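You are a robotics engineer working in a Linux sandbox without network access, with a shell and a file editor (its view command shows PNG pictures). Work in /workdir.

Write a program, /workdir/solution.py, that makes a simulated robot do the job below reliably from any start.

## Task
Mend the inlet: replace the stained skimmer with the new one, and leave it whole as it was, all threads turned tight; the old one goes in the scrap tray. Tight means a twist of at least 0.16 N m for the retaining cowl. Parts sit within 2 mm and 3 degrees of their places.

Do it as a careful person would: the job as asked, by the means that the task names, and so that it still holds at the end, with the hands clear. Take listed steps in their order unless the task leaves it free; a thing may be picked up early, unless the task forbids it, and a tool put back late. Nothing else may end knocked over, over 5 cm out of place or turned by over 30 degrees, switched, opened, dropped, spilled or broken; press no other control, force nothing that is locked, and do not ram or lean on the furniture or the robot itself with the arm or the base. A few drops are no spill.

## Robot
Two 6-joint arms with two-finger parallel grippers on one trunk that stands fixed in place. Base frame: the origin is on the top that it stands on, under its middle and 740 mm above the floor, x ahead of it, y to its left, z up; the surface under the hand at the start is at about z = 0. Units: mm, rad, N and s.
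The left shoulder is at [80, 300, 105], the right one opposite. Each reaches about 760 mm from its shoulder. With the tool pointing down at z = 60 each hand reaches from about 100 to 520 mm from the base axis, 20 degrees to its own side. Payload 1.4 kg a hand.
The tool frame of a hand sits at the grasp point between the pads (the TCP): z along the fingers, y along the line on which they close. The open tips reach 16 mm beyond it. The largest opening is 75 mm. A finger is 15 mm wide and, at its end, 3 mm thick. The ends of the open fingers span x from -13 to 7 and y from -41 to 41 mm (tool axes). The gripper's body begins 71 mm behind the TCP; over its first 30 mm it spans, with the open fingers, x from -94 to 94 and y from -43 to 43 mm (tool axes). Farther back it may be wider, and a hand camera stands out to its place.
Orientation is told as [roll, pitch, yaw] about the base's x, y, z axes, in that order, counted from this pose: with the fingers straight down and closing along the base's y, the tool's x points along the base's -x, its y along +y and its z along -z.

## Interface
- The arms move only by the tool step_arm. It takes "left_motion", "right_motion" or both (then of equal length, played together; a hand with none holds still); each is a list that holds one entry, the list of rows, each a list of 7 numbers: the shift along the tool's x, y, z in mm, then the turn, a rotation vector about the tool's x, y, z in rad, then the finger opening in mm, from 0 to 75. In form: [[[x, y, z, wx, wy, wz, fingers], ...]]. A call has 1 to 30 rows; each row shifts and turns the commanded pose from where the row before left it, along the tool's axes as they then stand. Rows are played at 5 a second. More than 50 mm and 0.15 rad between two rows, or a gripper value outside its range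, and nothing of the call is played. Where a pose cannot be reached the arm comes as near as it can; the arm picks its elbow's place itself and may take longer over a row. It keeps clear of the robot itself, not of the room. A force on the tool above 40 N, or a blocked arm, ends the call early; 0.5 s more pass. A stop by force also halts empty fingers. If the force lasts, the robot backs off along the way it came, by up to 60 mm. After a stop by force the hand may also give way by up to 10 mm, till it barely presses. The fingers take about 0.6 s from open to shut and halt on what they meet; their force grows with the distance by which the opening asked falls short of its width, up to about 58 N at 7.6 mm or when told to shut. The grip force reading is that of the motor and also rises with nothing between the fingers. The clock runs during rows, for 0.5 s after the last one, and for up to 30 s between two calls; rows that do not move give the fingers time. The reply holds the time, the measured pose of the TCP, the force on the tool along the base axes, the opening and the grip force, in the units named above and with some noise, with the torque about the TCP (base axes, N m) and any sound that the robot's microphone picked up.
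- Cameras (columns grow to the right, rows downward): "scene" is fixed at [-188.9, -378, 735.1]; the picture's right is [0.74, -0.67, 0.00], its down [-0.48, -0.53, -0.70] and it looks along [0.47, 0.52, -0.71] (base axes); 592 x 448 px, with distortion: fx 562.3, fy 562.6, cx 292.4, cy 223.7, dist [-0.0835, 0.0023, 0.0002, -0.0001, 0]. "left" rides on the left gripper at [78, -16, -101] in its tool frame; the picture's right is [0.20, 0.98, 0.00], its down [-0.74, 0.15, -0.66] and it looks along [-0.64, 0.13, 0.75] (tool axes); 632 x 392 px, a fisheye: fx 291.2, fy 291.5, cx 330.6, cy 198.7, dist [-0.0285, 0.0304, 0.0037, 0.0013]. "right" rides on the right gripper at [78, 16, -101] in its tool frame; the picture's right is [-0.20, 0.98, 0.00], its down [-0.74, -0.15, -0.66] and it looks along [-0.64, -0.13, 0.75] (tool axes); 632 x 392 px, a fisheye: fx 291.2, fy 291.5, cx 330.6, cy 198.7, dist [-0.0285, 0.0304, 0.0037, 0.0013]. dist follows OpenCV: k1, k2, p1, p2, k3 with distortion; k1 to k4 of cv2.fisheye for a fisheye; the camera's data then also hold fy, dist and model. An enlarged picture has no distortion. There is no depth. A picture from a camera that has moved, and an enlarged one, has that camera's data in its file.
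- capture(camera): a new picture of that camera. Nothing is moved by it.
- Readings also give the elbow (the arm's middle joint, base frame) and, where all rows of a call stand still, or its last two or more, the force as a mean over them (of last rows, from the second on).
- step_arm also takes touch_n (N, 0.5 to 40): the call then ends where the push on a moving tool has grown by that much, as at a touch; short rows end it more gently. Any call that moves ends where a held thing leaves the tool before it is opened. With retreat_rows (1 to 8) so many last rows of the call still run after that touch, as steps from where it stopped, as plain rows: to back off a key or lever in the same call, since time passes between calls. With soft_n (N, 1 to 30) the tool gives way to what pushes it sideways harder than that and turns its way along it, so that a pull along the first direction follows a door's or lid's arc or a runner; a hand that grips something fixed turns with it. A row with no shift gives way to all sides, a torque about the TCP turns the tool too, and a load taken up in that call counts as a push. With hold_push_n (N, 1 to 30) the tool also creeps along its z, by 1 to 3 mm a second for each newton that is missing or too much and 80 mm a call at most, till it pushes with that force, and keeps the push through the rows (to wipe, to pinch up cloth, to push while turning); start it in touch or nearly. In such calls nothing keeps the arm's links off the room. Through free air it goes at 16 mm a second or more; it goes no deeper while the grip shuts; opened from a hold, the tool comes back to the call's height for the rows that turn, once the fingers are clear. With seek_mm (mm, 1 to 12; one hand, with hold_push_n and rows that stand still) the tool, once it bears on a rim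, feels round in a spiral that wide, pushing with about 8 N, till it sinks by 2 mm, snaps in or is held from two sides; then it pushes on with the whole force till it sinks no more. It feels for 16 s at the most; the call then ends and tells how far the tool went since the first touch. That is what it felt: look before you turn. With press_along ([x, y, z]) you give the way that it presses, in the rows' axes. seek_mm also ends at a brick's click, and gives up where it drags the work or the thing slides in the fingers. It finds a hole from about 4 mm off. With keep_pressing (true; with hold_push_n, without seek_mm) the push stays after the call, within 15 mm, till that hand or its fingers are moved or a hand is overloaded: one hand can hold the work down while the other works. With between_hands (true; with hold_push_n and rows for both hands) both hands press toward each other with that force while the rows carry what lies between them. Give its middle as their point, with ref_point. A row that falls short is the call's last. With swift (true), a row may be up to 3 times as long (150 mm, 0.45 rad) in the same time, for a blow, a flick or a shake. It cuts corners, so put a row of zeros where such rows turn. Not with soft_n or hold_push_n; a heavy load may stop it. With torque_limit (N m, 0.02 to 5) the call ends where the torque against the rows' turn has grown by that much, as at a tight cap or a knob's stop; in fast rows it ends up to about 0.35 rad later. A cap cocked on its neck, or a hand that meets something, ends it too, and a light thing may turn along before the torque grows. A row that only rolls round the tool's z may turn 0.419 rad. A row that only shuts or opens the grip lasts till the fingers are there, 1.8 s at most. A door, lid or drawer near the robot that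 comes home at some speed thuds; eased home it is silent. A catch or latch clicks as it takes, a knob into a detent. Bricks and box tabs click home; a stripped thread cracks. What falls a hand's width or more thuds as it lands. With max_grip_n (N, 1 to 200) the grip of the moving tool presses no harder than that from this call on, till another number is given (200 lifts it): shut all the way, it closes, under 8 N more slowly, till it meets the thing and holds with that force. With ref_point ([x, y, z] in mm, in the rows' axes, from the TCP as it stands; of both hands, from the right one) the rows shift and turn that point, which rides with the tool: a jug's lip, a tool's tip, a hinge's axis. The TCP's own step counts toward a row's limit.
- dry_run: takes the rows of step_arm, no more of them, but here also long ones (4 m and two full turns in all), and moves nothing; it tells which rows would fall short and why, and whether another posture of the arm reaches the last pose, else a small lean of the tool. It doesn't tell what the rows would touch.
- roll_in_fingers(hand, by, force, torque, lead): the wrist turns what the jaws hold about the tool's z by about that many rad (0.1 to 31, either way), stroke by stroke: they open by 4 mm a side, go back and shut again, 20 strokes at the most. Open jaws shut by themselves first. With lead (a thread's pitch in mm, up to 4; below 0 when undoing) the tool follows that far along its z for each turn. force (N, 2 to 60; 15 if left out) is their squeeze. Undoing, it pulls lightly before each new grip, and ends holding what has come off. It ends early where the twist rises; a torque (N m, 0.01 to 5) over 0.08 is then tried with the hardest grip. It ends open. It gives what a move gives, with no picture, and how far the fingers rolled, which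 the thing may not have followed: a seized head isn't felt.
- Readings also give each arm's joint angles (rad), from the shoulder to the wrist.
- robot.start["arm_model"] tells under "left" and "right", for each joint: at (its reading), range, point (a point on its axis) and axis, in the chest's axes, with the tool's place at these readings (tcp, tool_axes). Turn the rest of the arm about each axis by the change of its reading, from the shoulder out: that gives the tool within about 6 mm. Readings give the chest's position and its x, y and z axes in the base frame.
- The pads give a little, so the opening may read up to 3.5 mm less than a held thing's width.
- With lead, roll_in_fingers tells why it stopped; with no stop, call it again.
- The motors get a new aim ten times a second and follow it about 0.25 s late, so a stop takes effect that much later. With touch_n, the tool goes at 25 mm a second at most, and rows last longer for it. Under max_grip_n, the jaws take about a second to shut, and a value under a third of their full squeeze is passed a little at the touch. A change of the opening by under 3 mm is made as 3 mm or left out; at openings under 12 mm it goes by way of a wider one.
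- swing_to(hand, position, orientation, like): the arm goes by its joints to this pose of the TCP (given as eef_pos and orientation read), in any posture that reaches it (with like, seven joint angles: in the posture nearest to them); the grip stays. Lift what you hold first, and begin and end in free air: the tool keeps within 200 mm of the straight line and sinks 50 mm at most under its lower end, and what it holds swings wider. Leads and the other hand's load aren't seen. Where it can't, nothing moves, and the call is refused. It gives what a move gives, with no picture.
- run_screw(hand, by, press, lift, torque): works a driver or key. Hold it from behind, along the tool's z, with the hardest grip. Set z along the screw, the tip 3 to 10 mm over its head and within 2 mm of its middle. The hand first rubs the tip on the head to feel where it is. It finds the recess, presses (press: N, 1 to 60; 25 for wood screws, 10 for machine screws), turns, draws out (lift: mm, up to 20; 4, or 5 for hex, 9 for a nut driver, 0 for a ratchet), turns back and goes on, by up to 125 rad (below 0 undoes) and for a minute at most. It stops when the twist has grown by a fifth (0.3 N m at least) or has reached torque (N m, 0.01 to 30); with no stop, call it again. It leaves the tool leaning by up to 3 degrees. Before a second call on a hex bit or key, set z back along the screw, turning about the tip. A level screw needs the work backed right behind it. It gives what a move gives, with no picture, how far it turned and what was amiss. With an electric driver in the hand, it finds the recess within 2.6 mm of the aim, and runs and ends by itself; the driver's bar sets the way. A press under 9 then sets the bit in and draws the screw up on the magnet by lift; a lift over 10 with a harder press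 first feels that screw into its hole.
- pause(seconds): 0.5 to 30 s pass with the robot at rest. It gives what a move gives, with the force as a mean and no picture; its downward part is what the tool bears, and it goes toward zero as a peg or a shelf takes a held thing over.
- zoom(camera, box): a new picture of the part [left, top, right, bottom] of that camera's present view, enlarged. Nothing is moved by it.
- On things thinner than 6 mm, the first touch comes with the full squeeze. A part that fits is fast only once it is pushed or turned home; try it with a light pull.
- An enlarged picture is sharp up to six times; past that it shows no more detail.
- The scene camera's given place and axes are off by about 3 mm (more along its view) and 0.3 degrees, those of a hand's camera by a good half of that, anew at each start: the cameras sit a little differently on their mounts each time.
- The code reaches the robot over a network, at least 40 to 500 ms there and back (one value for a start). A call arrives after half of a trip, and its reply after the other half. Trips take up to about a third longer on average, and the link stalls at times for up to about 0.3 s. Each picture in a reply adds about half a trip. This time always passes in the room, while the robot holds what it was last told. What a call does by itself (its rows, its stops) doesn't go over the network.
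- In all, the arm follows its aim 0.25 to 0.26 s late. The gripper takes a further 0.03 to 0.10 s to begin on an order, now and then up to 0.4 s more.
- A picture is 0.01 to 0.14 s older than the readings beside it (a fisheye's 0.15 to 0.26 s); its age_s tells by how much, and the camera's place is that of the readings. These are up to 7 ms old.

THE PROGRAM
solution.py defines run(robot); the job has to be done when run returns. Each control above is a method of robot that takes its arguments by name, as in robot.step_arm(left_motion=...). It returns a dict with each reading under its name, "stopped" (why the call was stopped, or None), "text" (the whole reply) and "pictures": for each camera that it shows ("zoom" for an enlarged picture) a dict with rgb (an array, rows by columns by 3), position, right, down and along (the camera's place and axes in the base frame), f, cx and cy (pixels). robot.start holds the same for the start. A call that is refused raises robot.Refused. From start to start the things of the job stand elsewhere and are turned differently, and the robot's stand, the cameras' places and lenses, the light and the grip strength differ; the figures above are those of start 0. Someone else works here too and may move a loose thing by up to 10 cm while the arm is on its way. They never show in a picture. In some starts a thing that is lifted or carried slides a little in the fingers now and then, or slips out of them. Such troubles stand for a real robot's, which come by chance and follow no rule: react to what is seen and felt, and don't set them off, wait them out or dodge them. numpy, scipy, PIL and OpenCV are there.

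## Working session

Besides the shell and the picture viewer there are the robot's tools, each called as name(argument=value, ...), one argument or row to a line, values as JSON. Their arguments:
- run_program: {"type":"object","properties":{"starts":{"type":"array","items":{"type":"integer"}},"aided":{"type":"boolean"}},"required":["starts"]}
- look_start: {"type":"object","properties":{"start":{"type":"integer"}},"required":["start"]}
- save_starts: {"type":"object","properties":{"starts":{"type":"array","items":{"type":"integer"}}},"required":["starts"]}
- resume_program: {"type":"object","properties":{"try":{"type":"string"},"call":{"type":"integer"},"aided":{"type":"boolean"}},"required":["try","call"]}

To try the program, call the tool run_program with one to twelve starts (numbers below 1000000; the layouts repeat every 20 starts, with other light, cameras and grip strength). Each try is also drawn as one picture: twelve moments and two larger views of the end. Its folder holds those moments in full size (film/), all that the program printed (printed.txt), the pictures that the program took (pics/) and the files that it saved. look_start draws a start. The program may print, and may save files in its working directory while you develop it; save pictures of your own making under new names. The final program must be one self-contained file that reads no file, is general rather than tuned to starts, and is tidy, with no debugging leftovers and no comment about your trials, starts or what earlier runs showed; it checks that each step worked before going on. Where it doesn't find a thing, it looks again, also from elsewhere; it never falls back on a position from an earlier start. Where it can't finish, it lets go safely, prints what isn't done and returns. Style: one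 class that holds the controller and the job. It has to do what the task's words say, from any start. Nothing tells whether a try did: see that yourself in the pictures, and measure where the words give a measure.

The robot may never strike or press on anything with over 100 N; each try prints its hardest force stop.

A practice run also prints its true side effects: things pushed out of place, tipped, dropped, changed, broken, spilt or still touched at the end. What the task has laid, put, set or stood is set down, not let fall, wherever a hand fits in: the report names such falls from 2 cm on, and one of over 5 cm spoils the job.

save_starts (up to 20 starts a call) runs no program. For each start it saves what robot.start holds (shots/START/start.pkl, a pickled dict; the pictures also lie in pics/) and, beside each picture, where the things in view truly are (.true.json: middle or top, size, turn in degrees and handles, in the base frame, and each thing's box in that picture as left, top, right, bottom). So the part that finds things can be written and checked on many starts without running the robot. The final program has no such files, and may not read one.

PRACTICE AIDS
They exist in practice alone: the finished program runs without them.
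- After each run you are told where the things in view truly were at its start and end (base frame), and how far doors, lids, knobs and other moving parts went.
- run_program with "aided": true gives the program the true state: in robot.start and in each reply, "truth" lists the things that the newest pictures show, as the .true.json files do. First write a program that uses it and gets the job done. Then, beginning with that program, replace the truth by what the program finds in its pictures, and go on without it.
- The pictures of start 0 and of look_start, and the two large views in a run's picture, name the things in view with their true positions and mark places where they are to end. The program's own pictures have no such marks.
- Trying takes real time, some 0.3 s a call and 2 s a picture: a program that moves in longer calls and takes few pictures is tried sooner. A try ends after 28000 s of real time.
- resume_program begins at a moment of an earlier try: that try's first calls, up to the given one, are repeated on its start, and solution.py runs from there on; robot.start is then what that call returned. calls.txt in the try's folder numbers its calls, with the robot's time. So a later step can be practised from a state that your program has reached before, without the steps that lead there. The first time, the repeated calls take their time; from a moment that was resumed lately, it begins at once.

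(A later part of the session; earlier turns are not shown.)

run_program(
  starts=[22,31,34,41,45,46,53,57,58,59,40,42],
  aided=false,
)

```text
start 22: the program ran to its end; ended at 580 s after 342 calls; force stops 0; side effects: none; picture: runs/020_start22/film.png
truly, at the start (base frame, mm): new skimmer middle [275.0, 227.0, 15.0], turned -120.0 degrees; gas cone middle [290.0, -10.0, 95.0], turned -90.0 degrees; retaining cowl middle [290.0, -10.0, 64.0], turned -90.0 degrees; scrap tray top [260.0, -213.0, 4.0], turned -113.0 degrees; yellow duster middle [408.0, 396.0, 17.0], its own corners [[301.0, 466.0, 1.0], [304.0, 364.0, 1.0], [497.0, 387.0, 1.0], [448.0, 505.0, 1.0]], 33% lying open; scrap tray middle [260.0, -213.0, 8.0], turned -113.0 degrees; spares tray middle [274.0, 188.0, 8.0], turned -111.0 degrees; ion inlet leaflet middle [507.0, -18.0, 133.0], turned -79.0 degrees; inlet block middle [290.0, -10.0, 24.0], turned -90.0 degrees
truly, at the end (base frame, mm): new skimmer middle [290.0, -10.0, 55.0], turned -124.0 degrees; white spacer ring middle [290.0, -9.0, 60.0], turned -114.0 degrees; sampling cone middle [290.0, -9.0, 73.0], turned -114.0 degrees; beige insulator ring middle [290.0, -9.0, 78.0], turned -114.0 degrees; gas cone middle [290.0, -9.0, 95.0], turned -114.0 degrees; retaining cowl middle [290.0, -10.0, 64.0], turned 146.0 degrees; stained skimmer middle [259.0, -214.0, 15.0], turned -88.0 degrees; scrap tray top [260.0, -213.0, 4.0], turned -113.0 degrees; scrap tray middle [260.0, -213.0, 8.0], turned -113.0 degrees; spares tray middle [274.0, 188.0, 8.0], turned -111.0 degrees; yellow duster middle [408.0, 396.0, 17.0], its own corners [[301.0, 466.0, 1.0], [304.0, 364.0, 1.0], [497.0, 387.0, 1.0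], [448.0, 505.0, 1.0]], 33% lying open; inlet block middle [290.0, -10.0, 24.0], turned -90.0 degrees; ion inlet leaflet middle [507.0, -18.0, 133.0], turned -79.0 degrees
The inlet is mended.

start 31: the program ran to its end; ended at 654 s after 344 calls; force stops 0; side effects: none; picture: runs/020_start31/film.png
truly, at the start (base frame, mm): new skimmer middle [266.0, 146.0, 15.0], turned -1.0 degrees; gas cone middle [290.0, -10.0, 95.0], turned -90.0 degrees; retaining cowl middle [290.0, -10.0, 64.0], turned -90.0 degrees; scrap tray top [251.0, -214.0, 4.0], turned -91.0 degrees; yellow duster middle [408.0, 396.0, 17.0], its own corners [[301.0, 466.0, 1.0], [304.0, 364.0, 1.0], [497.0, 387.0, 1.0], [448.0, 505.0, 1.0]], 33% lying open; scrap tray middle [251.0, -214.0, 8.0], turned -91.0 degrees; spares tray middle [255.0, 167.0, 8.0], turned -74.0 degrees; ion inlet leaflet middle [494.0, -12.0, 133.0], turned -100.0 degrees; inlet block middle [290.0, -10.0, 24.0], turned -90.0 degrees
truly, at the end (base frame, mm): new skimmer middle [290.0, -10.0, 55.0], turned 0.0 degrees; white spacer ring middle [289.0, -10.0, 60.0], turned -93.0 degrees; sampling cone middle [289.0, -10.0, 73.0], turned -93.0 degrees; beige insulator ring middle [290.0, -10.0, 78.0], turned -93.0 degrees; gas cone middle [290.0, -10.0, 95.0], turned -93.0 degrees; retaining cowl middle [290.0, -10.0, 64.0], turned 80.0 degrees; stained skimmer middle [250.0, -214.0, 15.0], turned -94.0 degrees; scrap tray top [251.0, -214.0, 4.0], turned -91.0 degrees; scrap tray middle [251.0, -214.0, 8.0], turned -91.0 degrees; spares tray middle [255.0, 167.0, 8.0], turned -74.0 degrees; yellow duster middle [408.0, 396.0, 17.0], its own corners [[301.0, 466.0, 1.0], [304.0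, 364.0, 1.0], [497.0, 387.0, 1.0], [448.0, 505.0, 1.0]], 33% lying open; inlet block middle [290.0, -10.0, 24.0], turned -90.0 degrees; ion inlet leaflet middle [494.0, -12.0, 133.0], turned -100.0 degrees
The inlet is mended.

start 34: the program ran to its end; ended at 638 s after 363 calls; force stops 0; side effects: none; picture: runs/020_start34/film.png
truly, at the start (base frame, mm): new skimmer middle [258.0, 157.0, 15.0], turned -95.0 degrees; gas cone middle [290.0, -10.0, 95.0], turned -90.0 degrees; retaining cowl middle [290.0, -10.0, 64.0], turned -90.0 degrees; scrap tray top [280.0, -193.0, 4.0], turned -98.0 degrees; yellow duster middle [408.0, 396.0, 17.0], its own corners [[301.0, 466.0, 1.0], [304.0, 364.0, 1.0], [497.0, 387.0, 1.0], [448.0, 505.0, 1.0]], 33% lying open; scrap tray middle [280.0, -193.0, 8.0], turned -98.0 degrees; spares tray middle [258.0, 157.0, 8.0], turned -95.0 degrees; inlet block middle [290.0, -10.0, 24.0], turned -90.0 degrees; ion inlet leaflet middle [515.0, -55.0, 133.0], turned -103.0 degrees
truly, at the end (base frame, mm): new skimmer middle [290.0, -10.0, 55.0], turned -93.0 degrees; white spacer ring middle [290.0, -10.0, 60.0], turned -94.0 degrees; sampling cone middle [290.0, -10.0, 73.0], turned -94.0 degrees; beige insulator ring middle [290.0, -10.0, 78.0], turned -93.0 degrees; gas cone middle [290.0, -10.0, 95.0], turned -93.0 degrees; retaining cowl middle [290.0, -10.0, 64.0], turned 10.0 degrees; stained skimmer middle [279.0, -194.0, 15.0], turned -96.0 degrees; scrap tray top [280.0, -193.0, 4.0], turned -98.0 degrees; scrap tray middle [280.0, -193.0, 8.0], turned -98.0 degrees; spares tray middle [258.0, 157.0, 8.0], turned -95.0 degrees; yellow duster middle [408.0, 396.0, 17.0], its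 own corners [[301.0, 466.0, 1.0], [304.0, 364.0, 1.0], [497.0, 387.0, 1.0], [448.0, 505.0, 1.0]], 33% lying open; inlet block middle [290.0, -10.0, 24.0], turned -90.0 degrees; ion inlet leaflet middle [515.0, -55.0, 133.0], turned -103.0 degrees
The inlet is mended.

start 41: the program ran to its end; ended at 636 s after 349 calls; force stops 0; side effects: none; picture: runs/020_start41/film.png
truly, at the start (base frame, mm): new skimmer middle [249.0, 165.0, 15.0], turned 153.0 degrees; gas cone middle [290.0, -10.0, 95.0], turned -90.0 degrees; retaining cowl middle [290.0, -10.0, 64.0], turned -90.0 degrees; scrap tray top [304.0, -200.0, 4.0], turned -113.0 degrees; yellow duster middle [408.0, 396.0, 17.0], its own corners [[301.0, 466.0, 1.0], [304.0, 364.0, 1.0], [497.0, 387.0, 1.0], [448.0, 505.0, 1.0]], 33% lying open; scrap tray middle [304.0, -200.0, 8.0], turned -113.0 degrees; spares tray middle [260.0, 198.0, 8.0], turned -77.0 degrees; ion inlet leaflet middle [542.0, -98.0, 133.0], turned -76.0 degrees; inlet block middle [290.0, -10.0, 24.0], turned -90.0 degrees
truly, at the end (base frame, mm): new skimmer middle [290.0, -10.0, 55.0], turned 127.0 degrees; white spacer ring middle [289.0, -10.0, 60.0], turned -93.0 degrees; sampling cone middle [289.0, -10.0, 73.0], turned -93.0 degrees; beige insulator ring middle [289.0, -10.0, 78.0], turned -93.0 degrees; gas cone middle [289.0, -10.0, 95.0], turned -93.0 degrees; retaining cowl middle [290.0, -10.0, 64.0], turned 13.0 degrees; stained skimmer middle [304.0, -202.0, 15.0], turned -87.0 degrees; scrap tray top [304.0, -200.0, 4.0], turned -113.0 degrees; spares tray middle [260.0, 198.0, 8.0], turned -77.0 degrees; scrap tray middle [304.0, -200.0, 8.0], turned -113.0 degrees; yellow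 duster middle [408.0, 396.0, 17.0], its own corners [[301.0, 466.0, 1.0], [304.0, 364.0, 1.0], [497.0, 387.0, 1.0], [448.0, 505.0, 1.0]], 33% lying open; inlet block middle [290.0, -10.0, 24.0], turned -90.0 degrees; ion inlet leaflet middle [542.0, -98.0, 133.0], turned -76.0 degrees
The inlet is mended.

start 45: the program ran to its end; ended at 670 s after 382 calls; force stops 0; side effects: none; picture: runs/020_start45/film.png
truly, at the start (base frame, mm): new skimmer middle [223.0, 166.0, 15.0], turned 133.0 degrees; gas cone middle [240.0, -10.0, 95.0], turned -90.0 degrees; retaining cowl middle [240.0, -10.0, 64.0], turned -90.0 degrees; scrap tray top [228.0, -205.0, 4.0], turned -74.0 degrees; yellow duster middle [358.0, 396.0, 17.0], its own corners [[251.0, 466.0, 1.0], [254.0, 364.0, 1.0], [447.0, 387.0, 1.0], [398.0, 505.0, 1.0]], 33% lying open; scrap tray middle [228.0, -205.0, 8.0], turned -74.0 degrees; spares tray middle [237.0, 190.0, 8.0], turned -78.0 degrees; ion inlet leaflet middle [501.0, 20.0, 133.0], turned -84.0 degrees; inlet block middle [240.0, -10.0, 24.0], turned -90.0 degrees
truly, at the end (base frame, mm): new skimmer middle [240.0, -10.0, 55.0], turned 134.0 degrees; white spacer ring middle [240.0, -9.0, 60.0], turned -130.0 degrees; sampling cone middle [240.0, -9.0, 73.0], turned -130.0 degrees; beige insulator ring middle [239.0, -9.0, 78.0], turned -130.0 degrees; gas cone middle [240.0, -9.0, 95.0], turned -130.0 degrees; retaining cowl middle [240.0, -10.0, 64.0], turned 81.0 degrees; stained skimmer middle [226.0, -205.0, 15.0], turned -88.0 degrees; scrap tray top [228.0, -205.0, 4.0], turned -74.0 degrees; scrap tray middle [228.0, -205.0, 8.0], turned -74.0 degrees; spares tray middle [238.0, 186.0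, 8.0], turned -78.0 degrees; yellow duster middle [358.0, 396.0, 17.0], its own corners [[251.0, 466.0, 1.0], [254.0, 364.0, 1.0], [447.0, 387.0, 1.0], [398.0, 505.0, 1.0]], 33% lying open; inlet block middle [240.0, -10.0, 24.0], turned -90.0 degrees; ion inlet leaflet middle [501.0, 20.0, 133.0], turned -84.0 degrees
Trying again: the retaining cowl has slid in the fingers.
The inlet is mended.

start 46: the program ran to its end; ended at 1279 s after 788 calls; force stops 0; side effects: none; picture: runs/020_start46/film.png
truly, at the start (base frame, mm): new skimmer middle [273.0, 264.0, 15.0], turned -59.0 degrees; gas cone middle [290.0, 90.0, 95.0], turned -90.0 degrees; retaining cowl middle [290.0, 90.0, 64.0], turned -90.0 degrees; scrap tray top [263.0, -126.0, 4.0], turned -56.0 degrees; spares tray middle [288.0, 282.0, 8.0], turned -116.0 degrees; yellow duster middle [408.0, 496.0, 17.0], its own corners [[301.0, 566.0, 1.0], [304.0, 464.0, 1.0], [497.0, 487.0, 1.0], [448.0, 605.0, 1.0]], 33% lying open; scrap tray middle [263.0, -126.0, 8.0], turned -56.0 degrees; ion inlet leaflet middle [548.0, 92.0, 133.0], turned -75.0 degrees; inlet block middle [290.0, 90.0, 24.0], turned -90.0 degrees
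truly, at the end (base frame, mm): new skimmer middle [290.0, 90.0, 55.0], turned -67.0 degrees; white spacer ring middle [199.0, 28.0, 7.0], turned -85.0 degrees; sampling cone middle [199.0, 28.0, 20.0], turned -85.0 degrees; beige insulator ring middle [199.0, 28.0, 25.0], turned -81.0 degrees; gas cone middle [210.0, 89.0, 11.0], turned 90.0 degrees; retaining cowl middle [165.0, 111.0, 29.0], turned -45.0 degrees; stained skimmer middle [262.0, -127.0, 15.0], turned -94.0 degrees; scrap tray top [262.0, -126.0, 4.0], turned -56.0 degrees; spares tray middle [288.0, 282.0, 8.0], turned -116.0 degrees; scrap tray middle [262.0, -126.0, 8.0], turned -56.0 degrees; inlet block middle [290.0, 90.0, 24.0], turned -90.0 degrees; yellow duster middle [408.0, 496.0, 17.0], its own corners [[301.0, 566.0, 1.0], [304.0, 464.0, 1.0], [497.0, 487.0, 1.0], [448.0, 605.0, 1.0]], 33% lying open; ion inlet leaflet middle [548.0, 92.0, 133.0], turned -75.0 degrees
Trying again: the stack of rings and cones has slid in the fingers.
Trying again: the fingers do not get round the stack of rings and cones.
Trying again: the fingers do not get round the stack of rings and cones.
Trying again: the stack of rings and cones is not to be seen standing anywhere.
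Stopped: the fingers do not get round the stack of rings and cones. Not done: fit the rings and cones; screw the cowl on tight.

start 53: the program ran to its end; ended at 608 s after 366 calls; force stops 0; side effects: none; picture: runs/020_start53/film.png
truly, at the start (base frame, mm): new skimmer middle [220.0, 289.0, 15.0], turned 95.0 degrees; gas cone middle [240.0, 40.0, 95.0], turned -90.0 degrees; retaining cowl middle [240.0, 40.0, 64.0], turned -90.0 degrees; scrap tray top [246.0, -101.0, 4.0], turned -98.0 degrees; ion inlet leaflet middle [482.0, 60.0, 133.0], turned -89.0 degrees; spares tray middle [208.0, 255.0, 8.0], turned -98.0 degrees; inlet block middle [240.0, 40.0, 24.0], turned -90.0 degrees; yellow duster middle [358.0, 446.0, 17.0], its own corners [[251.0, 516.0, 1.0], [254.0, 414.0, 1.0], [447.0, 437.0, 1.0], [398.0, 555.0, 1.0]], 33% lying open; scrap tray middle [246.0, -101.0, 8.0], turned -98.0 degrees
truly, at the end (base frame, mm): new skimmer middle [240.0, 40.0, 55.0], turned 99.0 degrees; white spacer ring middle [240.0, 41.0, 60.0], turned -114.0 degrees; sampling cone middle [240.0, 41.0, 73.0], turned -114.0 degrees; beige insulator ring middle [240.0, 41.0, 78.0], turned -114.0 degrees; gas cone middle [240.0, 41.0, 95.0], turned -114.0 degrees; retaining cowl middle [240.0, 40.0, 64.0], turned 69.0 degrees; stained skimmer middle [246.0, -105.0, 15.0], turned -158.0 degrees; scrap tray top [246.0, -104.0, 4.0], turned -98.0 degrees; spares tray middle [208.0, 255.0, 8.0], turned -98.0 degrees; scrap tray middle [246.0, -104.0, 8.0], turned -98.0 degrees; yellow duster middle [358.0, 446.0, 17.0], its own corners [[251.0, 516.0, 1.0], [254.0, 414.0, 1.0], [447.0, 437.0, 1.0], [398.0, 555.0, 1.0]], 33% lying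 open; inlet block middle [240.0, 40.0, 24.0], turned -90.0 degrees; ion inlet leaflet middle [482.0, 60.0, 133.0], turned -89.0 degrees
Trying again: the stained skimmer slipped out of the fingers.
The inlet is mended.

start 57: the program ran to its end; ended at 682 s after 358 calls; force stops 0; side effects: none; picture: runs/020_start57/film.png
truly, at the start (base frame, mm): new skimmer middle [301.0, 250.0, 15.0], turned 26.0 degrees; gas cone middle [290.0, 90.0, 95.0], turned -90.0 degrees; retaining cowl middle [290.0, 90.0, 64.0], turned -90.0 degrees; scrap tray top [251.0, -82.0, 4.0], turned -74.0 degrees; spares tray middle [293.0, 272.0, 8.0], turned -89.0 degrees; yellow duster middle [408.0, 496.0, 17.0], its own corners [[301.0, 566.0, 1.0], [304.0, 464.0, 1.0], [497.0, 487.0, 1.0], [448.0, 605.0, 1.0]], 33% lying open; inlet block middle [290.0, 90.0, 24.0], turned -90.0 degrees; scrap tray middle [251.0, -82.0, 8.0], turned -74.0 degrees; ion inlet leaflet middle [488.0, -7.0, 133.0], turned -87.0 degrees
truly, at the end (base frame, mm): new skimmer middle [290.0, 90.0, 55.0], turned -5.0 degrees; white spacer ring middle [289.0, 90.0, 60.0], turned -122.0 degrees; sampling cone middle [289.0, 90.0, 73.0], turned -122.0 degrees; gas cone middle [289.0, 90.0, 95.0], turned -122.0 degrees; retaining cowl middle [290.0, 90.0, 64.0], turned 157.0 degrees; stained skimmer middle [250.0, -82.0, 15.0], turned -59.0 degrees; scrap tray top [251.0, -82.0, 4.0], turned -74.0 degrees; spares tray middle [294.0, 272.0, 8.0], turned -89.0 degrees; inlet block middle [290.0, 90.0, 24.0], turned -90.0 degrees; scrap tray middle [251.0, -82.0, 8.0], turned -74.0 degrees; yellow duster middle [408.0, 496.0, 17.0], its own corners [[301.0, 566.0, 1.0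], [304.0, 464.0, 1.0], [497.0, 487.0, 1.0], [448.0, 605.0, 1.0]], 33% lying open; ion inlet leaflet middle [488.0, -7.0, 133.0], turned -87.0 degrees
Trying again: the retaining cowl slipped out of the fingers.
The inlet is mended.

start 58: the program ran to its end; ended at 622 s after 372 calls; force stops 0; side effects: none; picture: runs/020_start58/film.png
truly, at the start (base frame, mm): new skimmer middle [343.0, 176.0, 15.0], turned 178.0 degrees; gas cone middle [290.0, -10.0, 95.0], turned -90.0 degrees; retaining cowl middle [290.0, -10.0, 64.0], turned -90.0 degrees; scrap tray top [244.0, -170.0, 4.0], turned -117.0 degrees; yellow duster middle [408.0, 396.0, 17.0], its own corners [[301.0, 466.0, 1.0], [304.0, 364.0, 1.0], [497.0, 387.0, 1.0], [448.0, 505.0, 1.0]], 33% lying open; spares tray middle [328.0, 196.0, 8.0], turned -113.0 degrees; ion inlet leaflet middle [487.0, -128.0, 133.0], turned -87.0 degrees; scrap tray middle [244.0, -170.0, 8.0], turned -117.0 degrees; inlet block middle [290.0, -10.0, 24.0], turned -90.0 degrees
truly, at the end (base frame, mm): new skimmer middle [290.0, -10.0, 55.0], turned 174.0 degrees; white spacer ring middle [290.0, -10.0, 60.0], turned -115.0 degrees; sampling cone middle [290.0, -10.0, 73.0], turned -115.0 degrees; beige insulator ring middle [290.0, -10.0, 78.0], turned -115.0 degrees; gas cone middle [290.0, -11.0, 95.0], turned -116.0 degrees; retaining cowl middle [290.0, -10.0, 64.0], turned 30.0 degrees; stained skimmer middle [243.0, -170.0, 15.0], turned -96.0 degrees; scrap tray top [244.0, -170.0, 4.0], turned -117.0 degrees; spares tray middle [326.0, 192.0, 8.0], turned -113.0 degrees; scrap tray middle [244.0, -170.0, 8.0], turned -117.0 degrees; yellow duster middle [408.0, 396.0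, 17.0], its own corners [[301.0, 466.0, 1.0], [304.0, 364.0, 1.0], [497.0, 387.0, 1.0], [448.0, 505.0, 1.0]], 33% lying open; ion inlet leaflet middle [487.0, -128.0, 133.0], turned -87.0 degrees; inlet block middle [290.0, -10.0, 24.0], turned -90.0 degrees
The inlet is mended.

start 59: the program ran to its end; ended at 595 s after 349 calls; force stops 0; side effects: none; picture: runs/020_start59/film.png
truly, at the start (base frame, mm): new skimmer middle [255.0, 152.0, 15.0], turned -25.0 degrees; gas cone middle [290.0, -10.0, 95.0], turned -90.0 degrees; retaining cowl middle [290.0, -10.0, 64.0], turned -90.0 degrees; scrap tray top [237.0, -157.0, 4.0], turned -115.0 degrees; yellow duster middle [408.0, 396.0, 17.0], its own corners [[301.0, 466.0, 1.0], [304.0, 364.0, 1.0], [497.0, 387.0, 1.0], [448.0, 505.0, 1.0]], 33% lying open; scrap tray middle [237.0, -157.0, 8.0], turned -115.0 degrees; spares tray middle [274.0, 133.0, 8.0], turned -99.0 degrees; ion inlet leaflet middle [500.0, -107.0, 133.0], turned -99.0 degrees; inlet block middle [290.0, -10.0, 24.0], turned -90.0 degrees
truly, at the end (base frame, mm): new skimmer middle [290.0, -10.0, 55.0], turned -27.0 degrees; white spacer ring middle [289.0, -10.0, 60.0], turned -82.0 degrees; sampling cone middle [289.0, -10.0, 73.0], turned -82.0 degrees; beige insulator ring middle [289.0, -10.0, 78.0], turned -82.0 degrees; gas cone middle [289.0, -10.0, 95.0], turned -83.0 degrees; retaining cowl middle [290.0, -10.0, 64.0], turned 29.0 degrees; stained skimmer middle [236.0, -157.0, 15.0], turned -91.0 degrees; scrap tray top [237.0, -156.0, 4.0], turned -115.0 degrees; scrap tray middle [237.0, -156.0, 8.0], turned -115.0 degrees; spares tray middle [274.0, 133.0, 8.0], turned -99.0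 degrees; yellow duster middle [408.0, 396.0, 17.0], its own corners [[301.0, 466.0, 1.0], [304.0, 364.0, 1.0], [497.0, 387.0, 1.0], [448.0, 505.0, 1.0]], 33% lying open; ion inlet leaflet middle [500.0, -107.0, 133.0], turned -99.0 degrees; inlet block middle [290.0, -10.0, 24.0], turned -90.0 degrees
The inlet is mended.

start 40: the program ran to its end; ended at 579 s after 347 calls; force stops 0; side effects: none; picture: runs/020_start40/film.png
truly, at the start (base frame, mm): new skimmer middle [265.0, 184.0, 15.0], turned -12.0 degrees; gas cone middle [290.0, -10.0, 95.0], turned -90.0 degrees; retaining cowl middle [290.0, -10.0, 64.0], turned -90.0 degrees; scrap tray top [274.0, -166.0, 4.0], turned -98.0 degrees; yellow duster middle [408.0, 396.0, 17.0], its own corners [[301.0, 466.0, 1.0], [304.0, 364.0, 1.0], [497.0, 387.0, 1.0], [448.0, 505.0, 1.0]], 33% lying open; scrap tray middle [274.0, -166.0, 8.0], turned -98.0 degrees; spares tray middle [260.0, 166.0, 8.0], turned -81.0 degrees; ion inlet leaflet middle [533.0, -14.0, 133.0], turned -107.0 degrees; inlet block middle [290.0, -10.0, 24.0], turned -90.0 degrees
truly, at the end (base frame, mm): new skimmer middle [290.0, -10.0, 55.0], turned -14.0 degrees; white spacer ring middle [289.0, -10.0, 60.0], turned -84.0 degrees; sampling cone middle [289.0, -10.0, 73.0], turned -84.0 degrees; beige insulator ring middle [289.0, -10.0, 78.0], turned -83.0 degrees; gas cone middle [289.0, -10.0, 95.0], turned -84.0 degrees; retaining cowl middle [290.0, -10.0, 64.0], turned 9.0 degrees; stained skimmer middle [274.0, -167.0, 15.0], turned -88.0 degrees; scrap tray top [274.0, -166.0, 4.0], turned -98.0 degrees; spares tray middle [260.0, 166.0, 8.0], turned -81.0 degrees; scrap tray middle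 [274.0, -166.0, 8.0], turned -98.0 degrees; yellow duster middle [408.0, 396.0, 17.0], its own corners [[301.0, 466.0, 1.0], [304.0, 364.0, 1.0], [497.0, 387.0, 1.0], [448.0, 505.0, 1.0]], 33% lying open; inlet block middle [290.0, -10.0, 24.0], turned -90.0 degrees; ion inlet leaflet middle [533.0, -14.0, 133.0], turned -107.0 degrees
The inlet is mended.

start 42: the program ran to its end; ended at 727 s after 361 calls; force stops 0; side effects: none; picture: runs/020_start42/film.png
truly, at the start (base frame, mm): new skimmer middle [275.0, 227.0, 15.0], turned -120.0 degrees; gas cone middle [290.0, -10.0, 95.0], turned -90.0 degrees; retaining cowl middle [290.0, -10.0, 64.0], turned -90.0 degrees; scrap tray top [260.0, -213.0, 4.0], turned -113.0 degrees; yellow duster middle [408.0, 396.0, 17.0], its own corners [[301.0, 466.0, 1.0], [304.0, 364.0, 1.0], [497.0, 387.0, 1.0], [448.0, 505.0, 1.0]], 33% lying open; scrap tray middle [260.0, -213.0, 8.0], turned -113.0 degrees; spares tray middle [274.0, 188.0, 8.0], turned -111.0 degrees; ion inlet leaflet middle [507.0, -18.0, 133.0], turned -79.0 degrees; inlet block middle [290.0, -10.0, 24.0], turned -90.0 degrees
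truly, at the end (base frame, mm): new skimmer middle [290.0, -10.0, 55.0], turned -124.0 degrees; white spacer ring middle [289.0, -10.0, 60.0], turned -114.0 degrees; sampling cone middle [289.0, -10.0, 73.0], turned -114.0 degrees; beige insulator ring middle [289.0, -10.0, 78.0], turned -114.0 degrees; gas cone middle [289.0, -10.0, 95.0], turned -114.0 degrees; retaining cowl middle [290.0, -10.0, 64.0], turned 146.0 degrees; stained skimmer middle [261.0, -214.0, 15.0], turned -89.0 degrees; scrap tray top [260.0, -213.0, 4.0], turned -113.0 degrees; scrap tray middle [260.0, -213.0, 8.0], turned -113.0 degrees; spares tray middle [274.0, 188.0, 8.0], turned -111.0 degrees; yellow duster middle [408.0, 396.0, 17.0], its own corners [[301.0, 466.0, 1.0], [304.0, 364.0, 1.0], [497.0, 387.0, 1.0], [448.0, 505.0, 1.0]], 33% lying open; inlet block middle [290.0, -10.0, 24.0], turned -90.0 degrees; ion inlet leaflet middle [507.0, -18.0, 133.0], turned -79.0 degrees
The inlet is mended.
```

```bash
cd /workdir/dev; wc -l core4.py; python3 scan.py 020 | head -150
```

```text
1214 core4.py
020_start22 Fopen95 2.1 max 3.0 learn 2.1 {'inl': 0.8, 'scr': 0.94, 'spa': 0.72, 'ret': 0.76, 'sta': 0.66, 'new': 0.67} W 37.4 36.8 36.5 37.4 tw [-0.09, 0.16, 0.26, 0.3, 0.28, 0.29, 0.29, 0.47, 0.67] #342 t580 real 1165 cpu 79
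020_start31 Fopen95 1.8 max 2.1 learn 1.6 {'inl': 0.76, 'scr': 1.0, 'spa': 0.74, 'ret': 0.78, 'sta': 0.67, 'new': 0.67} W 37.3 36.9 36.5 37.2 tw [-0.05, 0.22, 0.31, 0.33, 0.3, 0.35, 0.34, 0.56] #344 t653 real 1183 cpu 77
      #30 t64   fit spares tr FAIL 0.35/34 [252.5 157.9  -4. ] d [ 7.5 -5.1 -4. ] tilt 0.0 yaw 15.5
020_start34 Fopen95 2.0 max 9.2 learn 1.3 {'inl': 0.86, 'scr': 1.0, 'spa': 0.74, 'ret': 0.8, 'sta': 0.71, 'new': 0.66} W 37.2 37.0 37.0 37.2 tw [-0.02, 0.12, 0.28, 0.23, 0.31, 0.29, 0.3, 0.41, 0.57] #363 t638 real 1189 cpu 79
      #30 t60   fit spares tr FAIL 0.40/32 [249.4 154.3   0.7] d [-1.6 -5.7  0.7] tilt 0.0 yaw 177.6
020_start40 Fopen95 1.8 max 2.4 learn 1.1 {'inl': 0.78, 'scr': 0.9, 'spa': 0.79, 'ret': 0.81, 'sta': 0.66, 'new': 0.65} W 37.3 37.0 36.7 37.3 tw [-0.04, 0.19, 0.3, 0.28, 0.29, 0.43, 0.53, 0.35, 0.44, 0.6] #347 t579 real 1160 cpu 79
020_start41 Fopen95 1.6 max 2.2 learn 2.2 {'inl': 0.8, 'scr': 0.94, 'spa': 0.72, 'ret': 0.77, 'sta': 0.7, 'new': 0.63} W 37.3 37.1 36.5 37.3 tw [0.06, 0.23, 0.26, 0.33, 0.32, 0.32, 0.5, 0.69] #349 t636 real 1163 cpu 79
      #30 t63   fit spares tr FAIL 0.33/32 [247.4 190.    2.1] d [-0.6 -3.   2.1] tilt 0.0 yaw 13.5
020_start42 Fopen95 1.9 max 2.2 learn 2.0 {'inl': 0.79, 'scr': 0.98, 'spa': 0.74, 'ret': 0.75, 'sta': 0.71, 'new': 0.61} W 37.3 37.0 36.6 37.3 tw [-0.13, 0.21, 0.27, 0.28, 0.27, 0.24, 0.32, 0.56] #361 t727 real 1238 cpu 79
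020_start45 Fopen95 1.9 max 2.5 learn 1.2 {'inl': 0.79, 'scr': 1.0, 'spa': 0.7, 'ret': 0.75, 'sta': 0.69, 'new': 0.69} W 37.2 37.0 37.0 37.2 tw [-0.02, 0.28, 0.25, 0.3, 0.29, 0.3, 0.29, 0.6] #382 t670 real 1224 cpu 82
      #250 t419 !! seat RuntimeError('the retaining cowl has slid in the fingers')
      #250 t419 !! screw_cowl RuntimeError('the retaining cowl has slid in the fingers')
020_start46 Fopen95 2.1 max 3.3 learn 1.5 {'inl': 0.95, 'scr': 1.0, 'spa': 0.75, 'ret': 0.79, 'sta': 0.45, 'new': 0.56} W 37.2 37.0 36.7 37.2 tw [] #788 t1279 real 2386 cpu 586
      #217 t389   fit stack of  FAIL 0.11/16 [287.   87.1  68.7] d [-3.4  1.5 -4.9] tilt 5.1 yaw 37.6
      #217 t389   fit stack of  FAIL 0.22/31 [290.2  82.8  62.7] d [ -0.2  -2.8 -10.8] tilt 17.5 yaw 37.4
      #217 t389 !! seat RuntimeError('the stack of rings and cones has slid in the fingers')
      #217 t389 !! fit_part RuntimeError('the stack of rings and cones has slid in the fingers')
      #218 t389   fit stack of  FAIL 0.14/21 [287.   87.3  69.1] d [-3.4  1.7 -4.5] tilt 3.7 yaw 37.6
020_start53 Fopen95 2.1 max 3.6 learn 1.4 {'inl': 0.75, 'scr': 0.88, 'spa': 0.71, 'ret': 0.78, 'sta': 0.67, 'new': 0.63} W 37.2 37.0 36.8 36.4 37.2 tw [-0.02, 0.25, 0.26, 0.29, 0.29, 0.51, 0.68] #366 t608 real 1206 cpu 86
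      #141 t264   NOTE ['stopped in row 5 (right hand): the held thing left the tool; the commanded pose is now the measured one']
      #141 t264 !! SLIP RuntimeError('the stained skimmer slipped out of the fingers')
      #141 t264 !! scrap_skimmer RuntimeError('the stained skimmer slipped out of the fingers')
      #141 t264 !! remove_skimmer RuntimeError('the stained skimmer slipped out of the fingers')
      #145 t269   fit stained s FAIL 0.11/20 [234.3  10.5  38.1] d [-4.7  8.2  6.1] tilt 1.2 yaw -0.0
020_start57 Fopen95 2.1 max 9.4 learn 1.1 {'inl': 0.8, 'scr': 1.0, 'spa': 0.76, 'ret': 0.71, 'sta': 0.7, 'new': 0.62} W 37.2 36.7 36.9 37.2 tw [-0.07, 0.3, 0.31, 0.33, 0.29, 0.62] #358 t682 real 1198 cpu 82
      #246 t452   NOTE ['stopped in row 6 (left hand): the held thing left the tool; the commanded pose is now the measured one']
      #246 t452 !! SLIP RuntimeError('the retaining cowl slipped out of the fingers')
      #246 t452 !! seat RuntimeError('the retaining cowl slipped out of the fingers')
      #246 t452 !! screw_cowl RuntimeError('the retaining cowl slipped out of the fingers')
020_start58 Fopen95 1.9 max 9.6 learn 2.0 {'inl': 0.83, 'scr': 0.98, 'spa': 0.74, 'ret': 0.77, 'sta': 0.7, 'new': 0.65} W 37.3 37.0 36.7 37.3 tw [-0.04, 0.22, 0.26, 0.29, 0.29, 0.26, 0.27, 0.36, 0.6] #372 t622 real 1226 cpu 80
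020_start59 Fopen95 1.8 max 4.5 learn 1.1 {'inl': 0.81, 'scr': 0.92, 'spa': 0.71, 'ret': 0.79, 'sta': 0.67, 'new': 0.69} W 37.2 36.9 36.3 37.2 tw [-0.03, 0.17, 0.31, 0.33, 0.34, 0.48, 0.67] #349 t594 real 1124 cpu 76
      #158 t293   fit spares tr FAIL 0.57/48 [277.3 131.4   0.5] d [-0.8 -1.6 -0. ] tilt 0.0 yaw 79.7
```

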